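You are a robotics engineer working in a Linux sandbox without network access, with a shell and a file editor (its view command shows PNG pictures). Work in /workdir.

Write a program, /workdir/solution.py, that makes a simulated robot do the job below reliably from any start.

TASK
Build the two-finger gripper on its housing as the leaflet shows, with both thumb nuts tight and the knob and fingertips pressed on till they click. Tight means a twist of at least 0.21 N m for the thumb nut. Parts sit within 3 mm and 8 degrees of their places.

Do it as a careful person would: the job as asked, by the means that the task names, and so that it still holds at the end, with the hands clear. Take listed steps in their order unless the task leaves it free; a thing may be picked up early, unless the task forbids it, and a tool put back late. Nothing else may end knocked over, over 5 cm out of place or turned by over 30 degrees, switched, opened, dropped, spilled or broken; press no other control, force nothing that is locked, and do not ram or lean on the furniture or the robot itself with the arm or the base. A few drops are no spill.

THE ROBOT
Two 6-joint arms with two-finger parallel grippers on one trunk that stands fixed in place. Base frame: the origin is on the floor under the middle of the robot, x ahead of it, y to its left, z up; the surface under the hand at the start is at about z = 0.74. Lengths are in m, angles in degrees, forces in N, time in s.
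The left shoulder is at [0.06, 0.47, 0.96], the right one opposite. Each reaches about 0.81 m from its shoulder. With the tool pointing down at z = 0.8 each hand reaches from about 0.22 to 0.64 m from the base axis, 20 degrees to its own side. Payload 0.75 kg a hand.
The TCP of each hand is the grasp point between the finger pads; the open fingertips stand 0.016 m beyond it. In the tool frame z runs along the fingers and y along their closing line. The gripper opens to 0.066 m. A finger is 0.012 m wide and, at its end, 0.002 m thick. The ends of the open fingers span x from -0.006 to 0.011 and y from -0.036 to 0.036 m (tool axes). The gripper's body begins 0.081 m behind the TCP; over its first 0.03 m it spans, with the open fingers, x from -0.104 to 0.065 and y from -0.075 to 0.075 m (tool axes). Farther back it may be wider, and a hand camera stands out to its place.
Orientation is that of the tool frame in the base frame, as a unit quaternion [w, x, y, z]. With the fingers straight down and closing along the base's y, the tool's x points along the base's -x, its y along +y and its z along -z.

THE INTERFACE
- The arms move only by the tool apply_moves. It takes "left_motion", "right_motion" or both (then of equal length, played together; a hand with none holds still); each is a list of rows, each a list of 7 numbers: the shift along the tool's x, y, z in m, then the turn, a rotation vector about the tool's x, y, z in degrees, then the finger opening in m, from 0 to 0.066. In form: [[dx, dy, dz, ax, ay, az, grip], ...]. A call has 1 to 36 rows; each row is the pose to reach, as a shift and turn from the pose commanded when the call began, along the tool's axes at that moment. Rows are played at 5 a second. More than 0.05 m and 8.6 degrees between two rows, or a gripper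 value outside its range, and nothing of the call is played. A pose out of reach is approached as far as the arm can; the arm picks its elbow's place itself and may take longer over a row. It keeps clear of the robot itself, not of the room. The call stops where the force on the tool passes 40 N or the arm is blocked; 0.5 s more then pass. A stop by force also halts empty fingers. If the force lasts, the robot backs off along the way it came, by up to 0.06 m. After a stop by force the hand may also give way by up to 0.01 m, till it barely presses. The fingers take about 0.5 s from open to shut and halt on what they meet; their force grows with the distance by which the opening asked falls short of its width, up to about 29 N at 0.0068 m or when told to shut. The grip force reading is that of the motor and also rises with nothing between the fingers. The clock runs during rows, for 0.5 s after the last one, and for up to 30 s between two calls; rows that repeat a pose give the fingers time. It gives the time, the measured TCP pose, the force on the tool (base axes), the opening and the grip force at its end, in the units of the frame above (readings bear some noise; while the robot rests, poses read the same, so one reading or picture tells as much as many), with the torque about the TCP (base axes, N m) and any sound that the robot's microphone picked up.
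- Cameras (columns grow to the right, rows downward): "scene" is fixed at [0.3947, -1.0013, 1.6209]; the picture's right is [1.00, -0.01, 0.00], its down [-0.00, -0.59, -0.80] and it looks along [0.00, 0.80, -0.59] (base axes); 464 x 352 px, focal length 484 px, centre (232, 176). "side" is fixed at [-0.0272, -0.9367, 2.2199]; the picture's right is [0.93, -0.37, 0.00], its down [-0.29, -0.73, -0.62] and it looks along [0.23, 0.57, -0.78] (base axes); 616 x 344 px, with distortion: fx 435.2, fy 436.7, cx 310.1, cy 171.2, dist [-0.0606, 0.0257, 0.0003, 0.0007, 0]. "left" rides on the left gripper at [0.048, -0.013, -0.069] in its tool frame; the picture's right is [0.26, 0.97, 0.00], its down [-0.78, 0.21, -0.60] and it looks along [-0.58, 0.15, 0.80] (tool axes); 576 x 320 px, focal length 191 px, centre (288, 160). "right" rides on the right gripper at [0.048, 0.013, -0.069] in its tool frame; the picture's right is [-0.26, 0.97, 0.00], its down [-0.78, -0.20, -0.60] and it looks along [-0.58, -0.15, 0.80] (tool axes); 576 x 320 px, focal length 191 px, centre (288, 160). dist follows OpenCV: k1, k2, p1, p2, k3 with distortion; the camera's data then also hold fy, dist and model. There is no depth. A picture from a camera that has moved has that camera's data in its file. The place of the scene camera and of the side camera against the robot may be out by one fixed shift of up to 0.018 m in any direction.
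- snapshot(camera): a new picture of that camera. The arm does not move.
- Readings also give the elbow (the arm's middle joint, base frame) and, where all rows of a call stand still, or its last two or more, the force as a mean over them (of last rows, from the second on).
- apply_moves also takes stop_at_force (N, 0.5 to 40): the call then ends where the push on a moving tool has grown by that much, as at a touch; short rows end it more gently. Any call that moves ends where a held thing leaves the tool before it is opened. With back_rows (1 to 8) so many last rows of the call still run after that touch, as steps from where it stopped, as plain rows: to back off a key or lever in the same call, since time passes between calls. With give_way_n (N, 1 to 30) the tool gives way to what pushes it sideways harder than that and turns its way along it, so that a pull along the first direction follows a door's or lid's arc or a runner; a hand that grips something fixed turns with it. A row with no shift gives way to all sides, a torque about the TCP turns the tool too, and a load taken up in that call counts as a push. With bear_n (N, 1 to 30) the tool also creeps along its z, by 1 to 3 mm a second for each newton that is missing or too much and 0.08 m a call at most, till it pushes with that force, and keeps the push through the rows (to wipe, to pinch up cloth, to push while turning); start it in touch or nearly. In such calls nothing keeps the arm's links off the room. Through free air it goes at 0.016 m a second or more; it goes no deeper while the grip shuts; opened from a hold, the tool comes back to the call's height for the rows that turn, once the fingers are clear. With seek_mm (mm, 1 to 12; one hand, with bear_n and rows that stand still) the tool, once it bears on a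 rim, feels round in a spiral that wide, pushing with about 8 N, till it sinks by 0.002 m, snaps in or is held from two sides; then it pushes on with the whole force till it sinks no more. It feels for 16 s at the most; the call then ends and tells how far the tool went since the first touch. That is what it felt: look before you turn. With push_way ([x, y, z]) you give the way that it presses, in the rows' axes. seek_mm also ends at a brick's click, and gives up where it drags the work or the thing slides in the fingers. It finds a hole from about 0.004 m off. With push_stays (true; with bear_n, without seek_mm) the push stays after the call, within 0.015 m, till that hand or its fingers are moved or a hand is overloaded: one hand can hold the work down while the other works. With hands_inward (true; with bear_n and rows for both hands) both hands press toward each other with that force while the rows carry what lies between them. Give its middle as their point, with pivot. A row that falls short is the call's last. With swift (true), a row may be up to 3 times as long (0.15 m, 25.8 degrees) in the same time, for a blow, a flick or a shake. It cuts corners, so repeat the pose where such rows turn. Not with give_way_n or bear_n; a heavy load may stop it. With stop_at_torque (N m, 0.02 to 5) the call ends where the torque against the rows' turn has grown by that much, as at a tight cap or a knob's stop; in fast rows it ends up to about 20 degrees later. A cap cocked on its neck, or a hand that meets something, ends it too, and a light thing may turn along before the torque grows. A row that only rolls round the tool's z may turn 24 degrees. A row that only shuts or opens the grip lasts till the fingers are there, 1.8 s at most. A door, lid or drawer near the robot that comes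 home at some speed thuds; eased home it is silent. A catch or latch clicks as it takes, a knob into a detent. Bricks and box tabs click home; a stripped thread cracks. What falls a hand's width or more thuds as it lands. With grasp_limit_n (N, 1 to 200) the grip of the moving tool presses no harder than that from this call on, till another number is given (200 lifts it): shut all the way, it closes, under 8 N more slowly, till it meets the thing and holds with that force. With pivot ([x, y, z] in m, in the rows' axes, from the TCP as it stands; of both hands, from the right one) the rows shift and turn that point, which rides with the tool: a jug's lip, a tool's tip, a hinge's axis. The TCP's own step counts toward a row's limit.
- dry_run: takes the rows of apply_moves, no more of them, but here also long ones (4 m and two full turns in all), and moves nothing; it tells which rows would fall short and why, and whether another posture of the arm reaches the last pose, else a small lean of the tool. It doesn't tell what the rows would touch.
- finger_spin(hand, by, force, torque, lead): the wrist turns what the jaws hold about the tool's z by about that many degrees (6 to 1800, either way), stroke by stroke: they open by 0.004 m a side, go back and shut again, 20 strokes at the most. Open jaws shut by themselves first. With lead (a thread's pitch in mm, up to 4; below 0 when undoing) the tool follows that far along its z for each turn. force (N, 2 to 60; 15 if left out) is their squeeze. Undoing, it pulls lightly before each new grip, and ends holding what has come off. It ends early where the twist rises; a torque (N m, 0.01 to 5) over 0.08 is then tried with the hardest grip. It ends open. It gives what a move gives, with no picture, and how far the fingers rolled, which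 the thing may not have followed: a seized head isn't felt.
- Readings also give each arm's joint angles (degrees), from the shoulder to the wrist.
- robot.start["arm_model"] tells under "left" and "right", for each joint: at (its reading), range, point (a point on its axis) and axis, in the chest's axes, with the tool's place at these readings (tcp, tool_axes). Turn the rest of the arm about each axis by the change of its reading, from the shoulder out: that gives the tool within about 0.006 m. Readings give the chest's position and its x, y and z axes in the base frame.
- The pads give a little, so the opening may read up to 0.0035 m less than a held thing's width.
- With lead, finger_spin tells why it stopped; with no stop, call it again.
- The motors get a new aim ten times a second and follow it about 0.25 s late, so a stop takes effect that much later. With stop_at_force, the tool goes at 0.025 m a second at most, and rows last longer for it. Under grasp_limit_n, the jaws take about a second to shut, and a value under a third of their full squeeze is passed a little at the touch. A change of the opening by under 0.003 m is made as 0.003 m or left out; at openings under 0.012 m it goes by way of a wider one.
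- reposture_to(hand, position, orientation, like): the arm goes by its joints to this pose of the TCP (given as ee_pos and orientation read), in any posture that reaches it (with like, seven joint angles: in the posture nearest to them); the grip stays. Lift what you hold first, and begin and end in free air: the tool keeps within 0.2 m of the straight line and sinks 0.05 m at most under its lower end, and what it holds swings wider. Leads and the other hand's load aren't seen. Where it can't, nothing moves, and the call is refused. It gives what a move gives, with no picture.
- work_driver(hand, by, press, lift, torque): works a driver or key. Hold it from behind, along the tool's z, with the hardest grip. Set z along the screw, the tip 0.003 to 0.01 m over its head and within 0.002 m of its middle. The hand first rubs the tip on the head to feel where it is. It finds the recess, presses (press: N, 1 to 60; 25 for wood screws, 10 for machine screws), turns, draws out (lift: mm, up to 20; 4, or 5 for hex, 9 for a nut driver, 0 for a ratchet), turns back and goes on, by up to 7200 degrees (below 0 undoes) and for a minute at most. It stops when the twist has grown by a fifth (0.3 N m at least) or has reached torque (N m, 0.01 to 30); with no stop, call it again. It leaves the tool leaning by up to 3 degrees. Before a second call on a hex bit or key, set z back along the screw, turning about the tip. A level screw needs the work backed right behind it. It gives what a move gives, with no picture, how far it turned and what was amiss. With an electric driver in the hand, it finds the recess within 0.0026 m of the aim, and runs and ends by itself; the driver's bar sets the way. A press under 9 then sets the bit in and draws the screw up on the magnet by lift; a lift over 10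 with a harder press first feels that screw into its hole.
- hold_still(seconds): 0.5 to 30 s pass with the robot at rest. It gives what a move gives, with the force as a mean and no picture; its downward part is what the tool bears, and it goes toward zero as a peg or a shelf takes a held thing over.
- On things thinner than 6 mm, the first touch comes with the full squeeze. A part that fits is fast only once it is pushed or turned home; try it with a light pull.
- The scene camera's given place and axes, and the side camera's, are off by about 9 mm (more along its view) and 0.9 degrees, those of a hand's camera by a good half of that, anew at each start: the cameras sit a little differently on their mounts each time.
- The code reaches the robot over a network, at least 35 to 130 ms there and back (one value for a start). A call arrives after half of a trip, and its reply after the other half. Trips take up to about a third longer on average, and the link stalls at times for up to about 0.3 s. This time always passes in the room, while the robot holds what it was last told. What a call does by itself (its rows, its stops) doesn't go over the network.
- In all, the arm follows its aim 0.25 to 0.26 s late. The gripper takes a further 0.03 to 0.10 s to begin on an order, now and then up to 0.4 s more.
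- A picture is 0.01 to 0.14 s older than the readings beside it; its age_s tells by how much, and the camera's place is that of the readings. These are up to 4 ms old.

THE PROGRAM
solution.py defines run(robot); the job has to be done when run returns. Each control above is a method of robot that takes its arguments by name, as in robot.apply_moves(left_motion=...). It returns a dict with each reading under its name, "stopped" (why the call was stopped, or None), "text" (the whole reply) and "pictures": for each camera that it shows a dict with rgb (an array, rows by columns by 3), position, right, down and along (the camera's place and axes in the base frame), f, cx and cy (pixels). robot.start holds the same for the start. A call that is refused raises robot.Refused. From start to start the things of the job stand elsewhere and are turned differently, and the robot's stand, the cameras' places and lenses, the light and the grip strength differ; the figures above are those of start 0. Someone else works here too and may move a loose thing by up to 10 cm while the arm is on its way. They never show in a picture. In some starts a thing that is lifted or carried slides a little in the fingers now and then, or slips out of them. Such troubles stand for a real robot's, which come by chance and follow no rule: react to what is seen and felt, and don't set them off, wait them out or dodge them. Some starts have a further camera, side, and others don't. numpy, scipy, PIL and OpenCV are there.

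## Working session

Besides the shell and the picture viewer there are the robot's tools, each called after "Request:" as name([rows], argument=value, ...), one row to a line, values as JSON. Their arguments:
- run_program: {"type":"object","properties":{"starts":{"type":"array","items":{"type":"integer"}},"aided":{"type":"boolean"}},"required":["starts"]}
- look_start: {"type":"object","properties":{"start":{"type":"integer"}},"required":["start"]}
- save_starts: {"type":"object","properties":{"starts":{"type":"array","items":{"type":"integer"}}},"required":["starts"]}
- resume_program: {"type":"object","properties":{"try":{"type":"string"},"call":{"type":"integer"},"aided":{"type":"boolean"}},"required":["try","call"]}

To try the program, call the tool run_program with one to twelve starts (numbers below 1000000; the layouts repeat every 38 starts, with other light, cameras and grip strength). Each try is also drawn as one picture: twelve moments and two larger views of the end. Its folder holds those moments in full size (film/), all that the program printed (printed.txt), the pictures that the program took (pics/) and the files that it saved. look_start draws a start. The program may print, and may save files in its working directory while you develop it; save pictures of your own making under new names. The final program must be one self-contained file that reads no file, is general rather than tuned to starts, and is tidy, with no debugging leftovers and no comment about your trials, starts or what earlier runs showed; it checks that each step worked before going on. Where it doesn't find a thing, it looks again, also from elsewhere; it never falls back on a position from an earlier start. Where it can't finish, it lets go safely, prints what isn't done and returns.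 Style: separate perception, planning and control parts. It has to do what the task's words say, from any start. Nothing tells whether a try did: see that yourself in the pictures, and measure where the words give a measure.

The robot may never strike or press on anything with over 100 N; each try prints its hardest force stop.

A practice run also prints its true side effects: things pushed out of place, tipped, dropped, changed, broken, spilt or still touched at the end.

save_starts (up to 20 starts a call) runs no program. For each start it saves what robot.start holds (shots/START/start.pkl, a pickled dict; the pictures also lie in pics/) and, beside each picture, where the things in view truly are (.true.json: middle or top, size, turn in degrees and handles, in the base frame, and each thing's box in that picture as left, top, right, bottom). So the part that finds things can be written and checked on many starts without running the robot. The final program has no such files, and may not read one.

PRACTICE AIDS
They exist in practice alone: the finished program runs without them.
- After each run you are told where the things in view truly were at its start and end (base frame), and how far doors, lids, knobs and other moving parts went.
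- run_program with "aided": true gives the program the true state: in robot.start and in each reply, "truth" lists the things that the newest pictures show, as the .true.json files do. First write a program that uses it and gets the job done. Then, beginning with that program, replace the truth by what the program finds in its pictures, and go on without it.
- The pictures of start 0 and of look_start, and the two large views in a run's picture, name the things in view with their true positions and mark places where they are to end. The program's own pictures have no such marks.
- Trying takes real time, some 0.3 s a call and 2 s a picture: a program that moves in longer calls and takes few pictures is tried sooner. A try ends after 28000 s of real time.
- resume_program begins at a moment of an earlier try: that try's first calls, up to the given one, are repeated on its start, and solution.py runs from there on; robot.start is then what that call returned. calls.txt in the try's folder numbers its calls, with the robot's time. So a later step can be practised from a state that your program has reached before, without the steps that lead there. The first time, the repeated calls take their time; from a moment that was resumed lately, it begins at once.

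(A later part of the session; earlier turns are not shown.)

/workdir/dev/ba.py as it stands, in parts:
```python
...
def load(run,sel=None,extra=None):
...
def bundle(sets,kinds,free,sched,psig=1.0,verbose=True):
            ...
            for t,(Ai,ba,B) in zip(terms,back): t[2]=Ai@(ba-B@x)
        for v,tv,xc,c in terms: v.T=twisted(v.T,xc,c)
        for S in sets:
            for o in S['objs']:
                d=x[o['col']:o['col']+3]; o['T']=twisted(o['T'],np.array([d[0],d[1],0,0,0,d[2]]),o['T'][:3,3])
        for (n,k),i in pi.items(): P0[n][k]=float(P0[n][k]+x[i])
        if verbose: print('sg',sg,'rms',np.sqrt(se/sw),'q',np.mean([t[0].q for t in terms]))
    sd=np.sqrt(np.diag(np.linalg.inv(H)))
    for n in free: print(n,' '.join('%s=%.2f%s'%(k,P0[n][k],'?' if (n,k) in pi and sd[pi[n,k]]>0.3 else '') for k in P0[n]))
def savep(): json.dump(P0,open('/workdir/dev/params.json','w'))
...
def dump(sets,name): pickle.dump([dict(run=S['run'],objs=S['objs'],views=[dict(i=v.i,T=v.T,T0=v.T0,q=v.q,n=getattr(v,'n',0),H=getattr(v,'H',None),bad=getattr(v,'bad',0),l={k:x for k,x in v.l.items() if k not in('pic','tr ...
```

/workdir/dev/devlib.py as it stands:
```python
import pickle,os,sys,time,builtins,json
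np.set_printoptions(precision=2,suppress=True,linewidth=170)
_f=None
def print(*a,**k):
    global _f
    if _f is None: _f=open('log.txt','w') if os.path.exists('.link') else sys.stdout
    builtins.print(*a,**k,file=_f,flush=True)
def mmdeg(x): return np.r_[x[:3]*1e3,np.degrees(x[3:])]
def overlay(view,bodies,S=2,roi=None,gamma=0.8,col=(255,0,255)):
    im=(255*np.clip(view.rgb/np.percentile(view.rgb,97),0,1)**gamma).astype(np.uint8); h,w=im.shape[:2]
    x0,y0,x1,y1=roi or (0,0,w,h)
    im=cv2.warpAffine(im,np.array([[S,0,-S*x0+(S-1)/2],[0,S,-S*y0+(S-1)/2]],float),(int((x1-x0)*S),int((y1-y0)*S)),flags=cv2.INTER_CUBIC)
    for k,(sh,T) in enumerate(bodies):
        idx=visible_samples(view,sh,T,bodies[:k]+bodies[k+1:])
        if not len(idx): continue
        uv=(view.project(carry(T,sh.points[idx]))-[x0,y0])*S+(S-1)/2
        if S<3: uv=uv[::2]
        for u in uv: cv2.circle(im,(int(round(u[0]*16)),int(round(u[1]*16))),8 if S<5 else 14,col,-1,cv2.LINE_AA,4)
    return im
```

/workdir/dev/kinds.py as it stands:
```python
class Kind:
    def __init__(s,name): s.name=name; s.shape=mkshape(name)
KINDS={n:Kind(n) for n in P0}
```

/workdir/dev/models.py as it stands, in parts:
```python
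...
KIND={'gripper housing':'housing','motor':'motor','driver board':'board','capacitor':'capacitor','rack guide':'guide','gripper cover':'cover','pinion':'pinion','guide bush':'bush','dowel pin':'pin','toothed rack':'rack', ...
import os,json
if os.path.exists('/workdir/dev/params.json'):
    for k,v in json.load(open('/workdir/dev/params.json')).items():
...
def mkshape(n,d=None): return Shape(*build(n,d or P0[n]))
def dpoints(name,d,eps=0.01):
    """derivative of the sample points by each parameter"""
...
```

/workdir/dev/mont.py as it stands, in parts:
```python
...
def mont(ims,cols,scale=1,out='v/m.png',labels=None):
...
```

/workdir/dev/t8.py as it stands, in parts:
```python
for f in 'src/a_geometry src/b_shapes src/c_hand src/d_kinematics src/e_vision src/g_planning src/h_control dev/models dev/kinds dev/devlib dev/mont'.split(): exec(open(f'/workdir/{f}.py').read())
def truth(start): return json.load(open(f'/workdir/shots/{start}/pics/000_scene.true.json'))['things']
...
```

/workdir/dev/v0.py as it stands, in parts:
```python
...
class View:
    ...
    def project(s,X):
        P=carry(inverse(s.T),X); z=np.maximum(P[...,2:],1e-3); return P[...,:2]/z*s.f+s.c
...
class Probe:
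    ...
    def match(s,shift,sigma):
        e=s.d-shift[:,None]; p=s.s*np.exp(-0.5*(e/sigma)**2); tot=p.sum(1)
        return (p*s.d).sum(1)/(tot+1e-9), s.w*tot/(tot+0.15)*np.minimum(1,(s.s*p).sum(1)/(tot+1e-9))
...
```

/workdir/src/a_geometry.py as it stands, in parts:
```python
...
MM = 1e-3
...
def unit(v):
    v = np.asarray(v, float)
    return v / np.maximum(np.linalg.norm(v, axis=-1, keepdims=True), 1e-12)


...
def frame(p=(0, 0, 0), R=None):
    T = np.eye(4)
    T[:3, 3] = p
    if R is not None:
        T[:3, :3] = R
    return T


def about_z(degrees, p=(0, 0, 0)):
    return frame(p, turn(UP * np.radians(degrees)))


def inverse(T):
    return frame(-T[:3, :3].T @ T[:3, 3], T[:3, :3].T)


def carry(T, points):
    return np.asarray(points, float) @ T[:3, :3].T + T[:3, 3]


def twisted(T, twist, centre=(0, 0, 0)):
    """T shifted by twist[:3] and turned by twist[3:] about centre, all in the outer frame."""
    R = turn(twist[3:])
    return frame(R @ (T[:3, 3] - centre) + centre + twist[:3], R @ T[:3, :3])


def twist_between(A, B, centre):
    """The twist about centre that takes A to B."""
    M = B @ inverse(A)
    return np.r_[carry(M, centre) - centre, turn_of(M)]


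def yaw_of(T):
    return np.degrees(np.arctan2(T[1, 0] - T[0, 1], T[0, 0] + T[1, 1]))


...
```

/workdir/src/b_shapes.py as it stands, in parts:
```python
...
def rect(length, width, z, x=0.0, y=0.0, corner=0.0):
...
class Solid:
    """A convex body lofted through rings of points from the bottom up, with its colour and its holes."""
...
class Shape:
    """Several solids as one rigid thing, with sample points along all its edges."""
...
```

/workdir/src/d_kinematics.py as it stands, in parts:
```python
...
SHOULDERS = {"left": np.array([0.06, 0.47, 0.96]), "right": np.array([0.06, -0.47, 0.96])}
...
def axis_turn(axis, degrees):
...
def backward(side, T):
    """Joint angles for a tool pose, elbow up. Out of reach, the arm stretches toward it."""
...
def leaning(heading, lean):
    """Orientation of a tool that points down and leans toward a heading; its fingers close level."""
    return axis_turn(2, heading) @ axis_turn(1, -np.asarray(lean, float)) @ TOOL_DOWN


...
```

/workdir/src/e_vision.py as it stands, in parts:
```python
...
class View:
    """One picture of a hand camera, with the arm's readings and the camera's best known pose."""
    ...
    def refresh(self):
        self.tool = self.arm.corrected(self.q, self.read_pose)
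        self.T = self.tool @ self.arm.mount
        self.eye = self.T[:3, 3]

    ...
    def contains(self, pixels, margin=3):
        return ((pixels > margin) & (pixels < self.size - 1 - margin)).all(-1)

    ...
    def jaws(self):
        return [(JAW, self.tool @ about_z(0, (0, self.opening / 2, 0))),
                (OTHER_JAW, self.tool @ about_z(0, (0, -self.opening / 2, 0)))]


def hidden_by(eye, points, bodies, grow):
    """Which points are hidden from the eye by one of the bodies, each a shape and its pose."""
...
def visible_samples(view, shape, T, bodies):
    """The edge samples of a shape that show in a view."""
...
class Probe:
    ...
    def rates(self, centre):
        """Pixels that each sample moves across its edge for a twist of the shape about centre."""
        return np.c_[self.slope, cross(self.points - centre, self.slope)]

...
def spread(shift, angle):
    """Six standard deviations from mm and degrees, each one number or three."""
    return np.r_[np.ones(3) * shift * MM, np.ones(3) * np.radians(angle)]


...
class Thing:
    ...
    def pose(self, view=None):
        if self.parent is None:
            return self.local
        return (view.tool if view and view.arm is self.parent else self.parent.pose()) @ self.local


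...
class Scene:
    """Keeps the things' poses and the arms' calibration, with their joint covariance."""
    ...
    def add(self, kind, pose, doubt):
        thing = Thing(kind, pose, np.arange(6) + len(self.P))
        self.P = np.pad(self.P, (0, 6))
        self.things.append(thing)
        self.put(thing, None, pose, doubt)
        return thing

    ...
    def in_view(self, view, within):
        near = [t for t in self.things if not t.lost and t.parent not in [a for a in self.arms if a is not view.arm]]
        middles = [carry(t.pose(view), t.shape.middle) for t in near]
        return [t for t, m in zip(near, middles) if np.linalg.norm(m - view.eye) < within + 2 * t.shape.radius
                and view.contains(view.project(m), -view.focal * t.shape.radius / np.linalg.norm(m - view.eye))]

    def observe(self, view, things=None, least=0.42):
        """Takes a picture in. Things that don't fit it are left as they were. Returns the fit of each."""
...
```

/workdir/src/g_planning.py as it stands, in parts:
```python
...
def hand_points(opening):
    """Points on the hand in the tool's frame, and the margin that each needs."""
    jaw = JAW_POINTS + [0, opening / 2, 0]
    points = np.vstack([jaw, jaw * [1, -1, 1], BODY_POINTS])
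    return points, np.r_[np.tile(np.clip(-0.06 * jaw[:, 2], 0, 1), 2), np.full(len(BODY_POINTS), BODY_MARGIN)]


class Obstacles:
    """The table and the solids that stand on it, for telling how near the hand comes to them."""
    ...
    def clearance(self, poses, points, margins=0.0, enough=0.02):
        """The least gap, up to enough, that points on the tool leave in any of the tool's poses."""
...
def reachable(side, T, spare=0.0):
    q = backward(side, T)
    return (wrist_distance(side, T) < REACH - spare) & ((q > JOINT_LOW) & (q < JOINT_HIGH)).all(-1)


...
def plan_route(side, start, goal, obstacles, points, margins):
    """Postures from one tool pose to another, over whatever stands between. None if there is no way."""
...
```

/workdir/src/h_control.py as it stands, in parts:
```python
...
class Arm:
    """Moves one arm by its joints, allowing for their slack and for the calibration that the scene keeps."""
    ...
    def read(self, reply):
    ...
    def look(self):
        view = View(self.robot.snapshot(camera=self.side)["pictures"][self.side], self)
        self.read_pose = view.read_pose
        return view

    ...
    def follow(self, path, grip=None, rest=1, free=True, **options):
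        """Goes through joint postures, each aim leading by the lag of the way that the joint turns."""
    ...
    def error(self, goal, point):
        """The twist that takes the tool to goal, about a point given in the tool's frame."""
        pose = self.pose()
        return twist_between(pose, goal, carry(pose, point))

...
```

```bash
cd /workdir; cat > dev/mk.sh <<'E'
#!/bin/bash
# usage: mk.sh files... -> solution.py
cd /workdir; cat src/a_geometry.py src/b_shapes.py src/c_hand.py src/d_kinematics.py src/e_vision.py src/g_planning.py src/h_control.py dev/models.py dev/kinds.py dev/devlib.py "$@" > solution.py; python3 -c "compile(open('solution.py').read(),'s','exec')"
E
chmod +x dev/mk.sh; cat > dev/x0.py <<'E'
LOG=[]
def truth(start): return json.load(open(f'/workdir/shots/{start}/pics/000_scene.true.json'))['things']
def tpose(t): return about_z(t['yaw'],[t['centre'][0],t['centre'][1],t['foot_top_z'][0]])
PAD=np.array([3.5,0,12])*MM
LEAF=Shape(Solid('white',rect(160,640,0,690,130),rect(10,640,270,765,130)),spacing=50)
class X:
    def __init__(s,robot):
        s.robot=robot; s.arms={k:Arm(robot,k) for k in('left','right')}; s.sc=sc=Scene(list(s.arms.values())); s.rng=np.random.default_rng(0)
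        for t in truth(15): sc.add(KINDS[KIND[t['name']]],tpose(t),spread([.3,.3,.05],[.02,.02,.3]))
        for k,x,y,a,sa in [('knob',.279,-.174,0,0.01),('nut',.4925,-.1906,0,.01),('tip',.4647,-.243,60,20),('tip',.305,-.0495,0,20),('holder',.2267,.1205,-74,1)]: sc.add(KINDS[k],about_z(a,[x,y,.74]),spread([2,2,.05],[.02,.02,sa]))
        s.fixed=[(KINDS['platform'].shape,frame([0,0,.74])),(LEAF,frame([0,0,.74]))]
    def get(s,k,i=0): return [t for t in s.sc.things if t.kind.name==k][i]
    def obst(s,but=()): return Obstacles(s.fixed+[(t.shape,t.pose()) for t in s.sc.things if t not in but and not isinstance(t.parent,Arm)])
    def points(s,arm):
        P,m=hand_points(arm.grip)
        for t in s.sc.things:
            if t.parent is arm: c=carry(t.local,t.shape.points[::9]); P=np.vstack([P,c]); m=np.r_[m,np.zeros(len(c))]
        return P,m
    def travel(s,arm,goal,grip=None):
        if grip is not None: arm.grip=grip
        r=plan_route(arm.side,arm.pose(),goal,s.obst(),*s.points(arm))
        if r is None: print('no route'); return False
        ok=arm.follow([q-arm.offsets for q in r],swift=True,rest=2)
        print('travel',arm.side,len(r),'err',mmdeg(arm.error(goal,np.zeros(3))),'t',arm.reply['time'],'' if ok else arm.reply['text'][-400:])
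        return ok
    def see(s,arm,tag='',things=None):
        v=arm.look(); T0=v.T.copy(); R=s.sc.observe(v,things)
        print('see',tag,mmdeg(twist_between(T0,v.T,T0[:3,3])),' '.join('%s %.2f'%(t.kind.name if isinstance(t,Thing) else t,f.quality) for t,f in R.items() if f.seen))
        LOG.append(dict(tag=tag,side=arm.side,rgb=v.rgb,T=v.T.copy(),tool=v.tool.copy(),q=v.q,g=v.opening,read=v.read_pose,things=[(t.kind.name,t.pose(v),isinstance(t.parent,Arm)) for t in s.sc.things],hands={k:(a.pose(),a.opening) for k,a in s.arms.items()}))
        return v
    def save(s): pickle.dump(LOG,open('log.pkl','wb'))
    def park(s,arm): s.travel(arm,frame([.30,SHOULDERS[arm.side][1],1.03],leaning(0,10)))
    def orbit(s,arm,t,n,dist,tag):
        c=carry(t.pose(),t.shape.middle); O=s.obst(); P,m=hand_points(.066); C=[]
        ray=unit(np.array([-.3,-arm.mount[1,3]*3,.95]))
        for _ in range(1500):
            R=leaning(s.rng.uniform(-180,180),s.rng.uniform(0,60))@axis_turn(2,s.rng.uniform(-180,180)); d=R@ray
            T=frame(c-d*dist-R@arm.mount[:3,3],R)
            if reachable(arm.side,T,.01) and O.clearance(T,P,m)>.009 and not hidden_by(c-d*dist,carry(t.pose(),t.shape.corners[::5]),[(u.shape,u.pose()) for u in s.sc.things if u is not t and u.kind.name not in('holder','washer')]+s.fixed,.002).any(): C.append((d,T))
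        if not C: print('no view',tag); return
        ch=[min(C,key=lambda a:a[0][2])]
        while len(ch)<n: ch.append(max(C,key=lambda a:min(np.linalg.norm(a[0]-b[0]) for b in ch)))
        while ch:
            k=min(range(len(ch)),key=lambda k:np.abs(backward(arm.side,ch[k][1])-arm.q).max())
            if s.travel(arm,ch.pop(k)[1],.066): s.see(arm,tag,[u for u in s.sc.in_view(View.__new__(View) if 0 else s.dummy(arm),.3) if u.kind.name in s.good])
    good=('housing','guide','cover','motor','capacitor','holder','bush','knob','nut')
    def dummy(s,arm):
        v=View.__new__(View); v.arm=arm; v.q=arm.q; v.read_pose=arm.read_pose; v.size=np.array([576,320]); v.focal=191.3; v.centre=np.array([288,160.]); v.opening=arm.opening; v.refresh(); return v
E
cat > dev/x1.py <<'E'
def run(robot):
    x=X(robot); L,R=x.arms['left'],x.arms['right']; H=x.get('housing')
    x.park(R); x.good=('housing',); x.orbit(L,H,6,.2,'housing'); x.good=X.good
    for k,d in(('board',.11),('guide',.17),('motor',.13),('pinion',.105),('cover',.15),('capacitor',.105)): x.orbit(L,x.get(k),6,d,k); x.save()
    x.park(L); x.good=('housing',); x.orbit(R,H,6,.2,'housing'); x.good=X.good
    for k,i,d in(('bush',0,.10),('washer',1,.10),('pin',0,.10),('knob',0,.10),('rack',1,.115),('nut',0,.105),('tip',0,.10),('finger',1,.125),('finger',1,.11),('rack',0,.115)): x.orbit(R,x.get(k,i),6,d,k); x.save()
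    for a in(L,R): print(a.offsets,a.lags)
E
dev/mk.sh dev/x0.py dev/x1.py
```

```text
(no output)
```

Request:
run_program(starts=[15])

```text
start 15: the program ran to its end; ended at 375 s after 208 calls; force stops 0; side effects: none; picture: runs/014_start15/film.png
truly, at the start (base frame, m): gripper housing middle [0.396, 0.038, 0.792], turned -90.0 degrees; motor middle [0.288, 0.251, 0.772], turned -118.0 degrees; driver board middle [0.36, 0.454, 0.756], turned -9.0 degrees; capacitor middle [0.199, 0.27, 0.756], turned -19.0 degrees; rack guide middle [0.333, 0.349, 0.755], turned -9.0 degrees; gripper cover middle [0.479, 0.238, 0.744], turned -98.0 degrees; pinion middle [0.395, 0.205, 0.76], turned 32.0 degrees; guide bush middle [0.494, 0.038, 0.748], turned 177.0 degrees; dowel pin middle [0.28, -0.113, 0.753], turned -48.0 degrees; toothed rack middle [0.251, -0.041, 0.76], turned 89.0 degrees; thick washer middle [0.233, 0.099, 0.766], turned -74.0 degrees; gripper finger middle [0.196, -0.106, 0.772], turned -82.0 degrees; dowel pin middle [0.315, 0.057, 0.753], turned 16.0 degrees; toothed rack middle [0.412, -0.12, 0.76], turned -154.0 degrees; thick washer middle [0.246, 0.055, 0.766], turned -74.0 degrees; gripper finger middle [0.561, -0.343, 0.772], turned 4.0 degrees
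truly, at the end (base frame, m): gripper housing middle [0.396, 0.038, 0.792], turned -90.0 degrees; motor middle [0.288, 0.251, 0.772], turned -118.0 degrees; driver board middle [0.36, 0.454, 0.756], turned -9.0 degrees; capacitor middle [0.199, 0.27, 0.756], turned -19.0 degrees; rack guide middle [0.333, 0.349, 0.755], turned -9.0 degrees; gripper cover middle [0.479, 0.238, 0.744], turned -98.0 degrees; pinion middle [0.395, 0.205, 0.76], turned 32.0 degrees; guide bush middle [0.494, 0.038, 0.748], turned 177.0 degrees; dowel pin middle [0.28, -0.113, 0.753], turned -48.0 degrees; toothed rack middle [0.251, -0.041, 0.76], turned 89.0 degrees; thick washer middle [0.233, 0.099, 0.766], turned -74.0 degrees; gripper finger middle [0.196, -0.106, 0.772], turned -82.0 degrees; dowel pin middle [0.315, 0.057, 0.753], turned 16.0 degrees; toothed rack middle [0.412, -0.12, 0.76], turned -154.0 degrees; thick washer middle [0.246, 0.055, 0.766], turned -74.0 degrees; gripper finger middle [0.561, -0.343, 0.772], turned 4.0 degrees
```

```bash
cd /workdir; grep -c "no route" runs/014_start15/log.txt;  sed 's/  */ /g' runs/014_start15/log.txt | cut -c1-150 | awk 'NR<=24 || (NR>150 && NR<175)'; tail -2 runs/014_start15/log.txt
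```

```text
6
travel right 11 err [ 0.2 0.9 -0.4 -1.04 1.59 0.02] t 3.2 
travel left 7 err [-0.84 1.86 0.33 0.74 0.3 0.58] t 6.3 
see housing [-0.02 -4.32 -3.82 0.25 -2.54 -1.65] 0 0.86 1 0.84 housing 0.74
travel left 10 err [ 0.07 -0.48 -6.03 0.2 0.23 -0.31] t 9.6 
see housing [ 0.37 0.5 -0.13 0.04 0.17 0.11] 0 0.83 1 0.86 housing 0.71
travel left 19 err [ 3.43 -3.06 7.33 -0.38 -1.56 0.13] t 14.7 
see housing [-0.3 -1.24 1.31 -0.14 0.32 -0.16] 0 0.81 1 0.84 housing 0.71
travel left 19 err [-3.51 2.71 -4.59 0.13 1.27 0.35] t 19.7 
see housing [ 0.6 0.1 -0.09 0.29 -0.11 0.06] 0 0.85 1 0.78 housing 0.71
travel left 3 err [ 0.69 0.98 -1.66 0.21 -0.22 -0.23] t 21.6 
see housing [-0.03 -0.77 0.98 0.04 -0.16 0.11] 0 0.71 1 0.78 housing 0.77
travel left 3 err [ 4.05 0.1 5.05 -0.01 -0.89 -0.13] t 23.4 
see housing [ 0.07 -0.23 -0.07 0.16 -0.03 0. ] 0 0.84 1 0.80 housing 0.74
travel left 13 err [-3.81 1.2 0.73 0.56 0.6 0.04] t 27.9 
see board [-0.35 -1.04 0.82 -0.39 0.14 0.16] 0 0.85 1 0.80 housing 0.74 motor 0.75 guide 0.78 cover 0.76 holder 0.58
travel left 42 err [ 0.55 4.52 -2.34 1.88 0.54 0.12] t 38.3 
see board [ 0.01 -0.01 0. 0. 0. 0. ] 0 0.86 1 0.86
no route
travel left 32 err [ 3.27 1.31 2.26 0.73 -1.26 -1.23] t 46.1 
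see board [ 0.01 -0. -0.01 0.01 -0. -0. ] 0 0.86 1 0.85
travel left 10 err [ 3.96 1.87 2.34 0.84 -0.47 0.65] t 49.4 
see board [ 0.82 -0.17 1.35 0.3 -0.07 0.09] 0 0.82 1 0.83 motor 0.77 capacitor 0.84 guide 0.77 holder 0.77
travel left 43 err [-1.46 3.45 -1.69 1.63 -0.26 -0.45] t 59.9 
see board [-1.73 -1.03 0.26 0.24 0.2 -0.29] 0 0.86 1 0.82 housing 0.55 guide 0.78 cover 0.65 holder 0.71
travel right 19 err [ 2.72 0.97 1.08 0.19 -0.4 0.08] t 265.0 
see rack [-1.14 -0.49 -0.24 -0.13 0.1 0.14] 0 0.84 1 0.83 housing 0.67 nut 0.68
travel right 10 err [ 0.77 -1.23 -0.75 0.03 0.3 -0. ] t 269.0 
see nut [ 0.61 0.07 -0.21 0.07 0.01 -0.06] 0 0.68 1 0.85 housing 0.72 nut 0.76
travel right 9 err [-2.19 1.13 -0.89 -0.23 0.26 0.42] t 272.0 
see nut [ 0.3 0.06 0.52 0.07 -0.08 0.02] 0 0.77 1 0.84 housing 0.67 nut 0.79
travel right 10 err [-0.87 -1.85 -1.24 -0.16 0.57 -0.1 ] t 275.3 
see nut [-0.44 0.07 0.63 -0.04 0.13 -0.04] 0 0.85 1 0.85 nut 0.68
travel right 15 err [-1.18 -0.67 0.23 -0.13 0.11 0.19] t 279.6 
see nut [-0.02 0.71 -1.28 0.2 -0.01 0.21] 0 0.86 1 0.84 nut 0.75
travel right 9 err [-0.86 1.07 1.67 -0.06 0.08 0.48] t 282.6 
see nut [ 0.59 0.46 0.72 0.09 -0.15 0.04] 0 0.86 1 0.86 nut 0.74
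travel right 17 err [ 4.34 0.06 -0.54 0.23 -0.2 -0.6 ] t 287.2 
see nut [-0.65 -0.32 -0.27 -0.08 0.11 0.07] 0 0.85 1 0.86 nut 0.73
travel right 8 err [-0.44 0.49 -1.43 -0.11 -0.04 -0.01] t 290.8 
see tip [-0.13 -0.28 -0.06 -0.04 -0.01 -0.03] 0 0.83 1 0.86 nut 0.73
travel right 11 err [ 1.27 -2.06 3.53 -0.04 -0.15 0.06] t 294.3 
see tip [-0.29 0.82 0.48 0.22 0.08 0.01] 0 0.86 1 0.85 nut 0.62
travel right 10 err [ 0.32 1.05 -1.1 0.07 0. 0.11] t 297.5 
see tip [-0.02 -0.13 0.03 -0.02 0.03 0.07] 0 0.85 1 0.75 knob 0.80
travel right 10 err [ 2.96 -0.6 -0.13 -0.41 -0.09 -0.06] t 300.7 
see tip [-0. 0. -0. -0. 0. -0.] 0 0.85 1 0.86
travel right 17 err [ 1.7 -0.62 0.6 -0.08 -0.32 -0.23] t 305.5 
see tip [-1.06 0.03 -0.58 0.1 0.25 0.08] 0 0.70 1 0.85 housing 0.73 nut 0.74
[-0.57  0.    0.08  2.86  0.45 -0.88] {1: array([ 1.04, -1.35, -0.1 , -1.17,  0.05,  0.75]), -1: array([ 1.18,  0.64,  0.52, -0.63,  0.36,  1.32])}
[-1.07 -0.55  0.87  2.29  0.1  -1.5 ] {1: array([-0.2 , -0.22, -1.25, -0.43, -0.21, -0.23]), -1: array([ 0.14,  2.88, -0.28, -0.23,  0.67,  0.21])}
```

```bash
cd /workdir; cat > dev/env.py <<'E'
import sys
for f in 'src/a_geometry src/b_shapes src/c_hand src/d_kinematics src/e_vision src/g_planning src/h_control dev/models dev/kinds dev/devlib dev/mont'.split(): exec(open(f'/workdir/{f}.py').read())
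def truth(start): return json.load(open(f'/workdir/shots/{start}/pics/000_scene.true.json'))['things']
def tpose(t): return about_z(t['yaw'],[t['centre'][0],t['centre'][1],t['foot_top_z'][0]])
class LV(View):
    def __init__(s,l):
        s.l=l; s.rgb=l['rgb']; s.size=np.array([576,320]); s.focal=191.3; s.centre=np.array([287.5,159.5]); s.opening=l['g']; s.T0=l['T']; s.M=inverse(l['T'])@l['tool']; s.set(l['T'])
        white=max(float(np.percentile(s.rgb[::4,::4].max(2),85)),40.0); s.tones=cv2.GaussianBlur((s.rgb.astype(np.float32)*(0.9/white))**0.6,(0,0),0.6)
    def set(s,T): s.T=T; s.eye=T[:3,3]; s.tool=T@s.M
def crops(S,o,n=6,px=300,over=True,maxd=0.3,pad=1.2):
    sh=mkshape(o['kind']); c=carry(o['T'],sh.middle); out=[]; vs=[]
    for v in S['views']:
        uv=v.project(c); d=np.linalg.norm(c-v.eye)
        if d<maxd and v.contains(uv,15) and not hidden_by(v.eye,c[None],v.jaws(),0.002)[0]: vs.append((d,v))
    for d,v in sorted(vs,key=lambda a:a[0])[:n]:
        uv=v.project(carry(o['T'],sh.corners)); m=(uv.min(0)+uv.max(0))/2; r=(uv.max(0)-uv.min(0)).max()/2*pad+3
        out.append(overlay(v,[(sh,o['T'])] if over else [],px/(2*r),(m[0]-r,m[1]-r,m[0]+r,m[1]+r))[:px-1,:px-1])
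    return out+[np.zeros((px-1,px-1,3),np.uint8)]*(n-len(out))
def bundle(sets,kinds,free,sched,psig=0.5,fixed={},maxd=0.25):
    for reach,sg in sched:
        SH_={}; DP={}
        for n in P0:
            if n in free: SH_[n],DP[n]=dpoints(n,P0[n])
            else: SH_[n]=mkshape(n)
        pn=[(n,k) for n in free for k in P0[n] if k not in fixed.get(n,'').split()]; pi={x:i for i,x in enumerate(pn)}; N=len(pn)
        for S in sets:
            for o in S['objs']: o['col']=N; N+=3
        terms=[]
        for S in sets:
            ob=S['objs']
            for v in S['views']:
                tv=[]; c=v.eye.copy()
                for o in ob:
                    if o['kind'] not in kinds: continue
                    sh=SH_[o['kind']]; P=carry(inverse(v.T),carry(o['T'],sh.middle))
                    if P[2]<0.03 or np.linalg.norm(P)>maxd+sh.radius: continue
                    idx=visible_samples(v,sh,o['T'],[(SH_[b['kind']],b['T']) for b in ob if b is not o]+v.jaws())
                    if len(idx)<8: continue
                    p=Probe(v,sh,o['T'],idx,reach); cols=[o['col']+k for k in range(3)]; J=p.rates(o['T'][:3,3])[:,[0,1,5]]
                    if o['kind'] in free:
                        ks=[k for k in P0[o['kind']] if (o['kind'],k) in pi]; gl=p.slope@o['T'][:3,:3]
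                        J=np.c_[J,np.array([(gl*DP[o['kind']][k][idx]).sum(1) for k in ks]).T]; cols+=[pi[o['kind'],k] for k in ks]
                    p.weights=p.weights*min(1,0.12/np.linalg.norm(P))**2
                    tv.append((p,-p.rates(c),J,np.array(cols),o))
                terms.append([v,tv,np.zeros(6),c])
        x=np.zeros(N)
        for it in range(5):
            H=np.zeros((N,N)); b=np.zeros(N); H[np.arange(len(pn)),np.arange(len(pn))]=1/psig**2
            for S in sets:
                for o in S['objs']:
                    k=o['col']+np.arange(3); w=1/np.array([o['sig'],o['sig'],o.get('siga',o['sig']*15)])**2*10; H[k,k]+=w; b[k]+=w*twist_between(o['T'],o['T0'],o['T'][:3,3])[[0,1,5]]
            back=[]; se=0; sw=0; Q={}
            for v,tv,xc,c in terms:
                Pi=np.diag(np.repeat(1/np.array([0.0005,0.003])**2,3)); A=Pi.copy(); ba=Pi@twist_between(v.T,v.T0,c); B=np.zeros((6,N))
                for p,Jc,J,cols,o in tv:
                    sh=Jc@xc+J@x[cols]; d,w=p.match(sh,sg); se+=(w*(d-sh)**2).sum(); sw+=w.sum(); Q[o['kind']]=Q.get(o['kind'],0)+np.array([w.sum(),p.weights.sum()]); w=w/sg**2*0.4
                    A+=Jc.T@(Jc*w[:,None]); ba+=Jc.T@(w*d); B[:,cols]+=Jc.T@(J*w[:,None]); H[np.ix_(cols,cols)]+=J.T@(J*w[:,None]); b[cols]+=J.T@(w*d)
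                Ai=np.linalg.inv(A); H-=B.T@Ai@B; b-=B.T@Ai@ba; back.append((Ai,ba,B))
            x=np.linalg.solve(H,b)
            for t,(Ai,ba,B) in zip(terms,back): t[2]=Ai@(ba-B@x)
        for v,tv,xc,c in terms: v.set(twisted(v.T,xc,c))
        for S in sets:
            for o in S['objs']:
                d=x[o['col']:o['col']+3]; o['T']=twisted(o['T'],np.array([d[0],d[1],0,0,0,d[2]]),o['T'][:3,3])
        for (n,k),i in pi.items(): P0[n][k]=float(P0[n][k]+x[i])
    print('rms %.2f'%np.sqrt(se/sw),' '.join('%s %.2f'%(k,q[0]/q[1]) for k,q in Q.items()))
    sd=np.sqrt(np.diag(np.linalg.inv(H)))
    for n in free: print(n,' '.join('%s=%.2f%s'%(k,P0[n][k],'?' if (n,k) in pi and sd[pi[n,k]]>0.25 else '') for k in P0[n]))
def savep(): json.dump(P0,open('/workdir/dev/params.json','w'))
def obj(S,k,i=0): return [o for o in S['objs'] if o['kind']==k][i]
E
cat > dev/t9.py <<'E'
exec(open('/workdir/dev/env.py').read())
L=pickle.load(open('runs/014_start15/log.pkl','rb'))
objs=[dict(kind=KIND[t['name']],T=tpose(t),T0=tpose(t),sig=0.0004) for t in truth(15)]
objs+=[dict(kind=k,T=T,T0=T,sig=0.01,siga=1) for k,T,_ in L[-1]['things'][16:]]
S=dict(objs=objs,views=[LV(l) for l in L])
for o in objs[16:]: print(o['kind'],o['T'][:3,3]*1e3,yaw_of(o['T']))
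pickle.dump(S,open('dev/S15.pkl','wb'))
ims=[]
for k,i in(('board',0),('pinion',0),('rack',1),('finger',1),('tip',0),('nut',0),('bush',0),('knob',0)): ims+=crops(S,obj(S,k,i),7,260,over=False)
mont(ims,7)
E
python3 dev/t9.py
```

```text
knob [ 271.68 -177.87  739.98] -4.174195573120538e-05
nut [ 490.4  -191.04  740.02] 2.4770063807228304e-06
tip [ 464.7 -243.   740. ] 59.99999999999999
tip [305.  -49.5 740. ] 0.0
holder [226.18 120.58 739.95] -74.09132118914594
```

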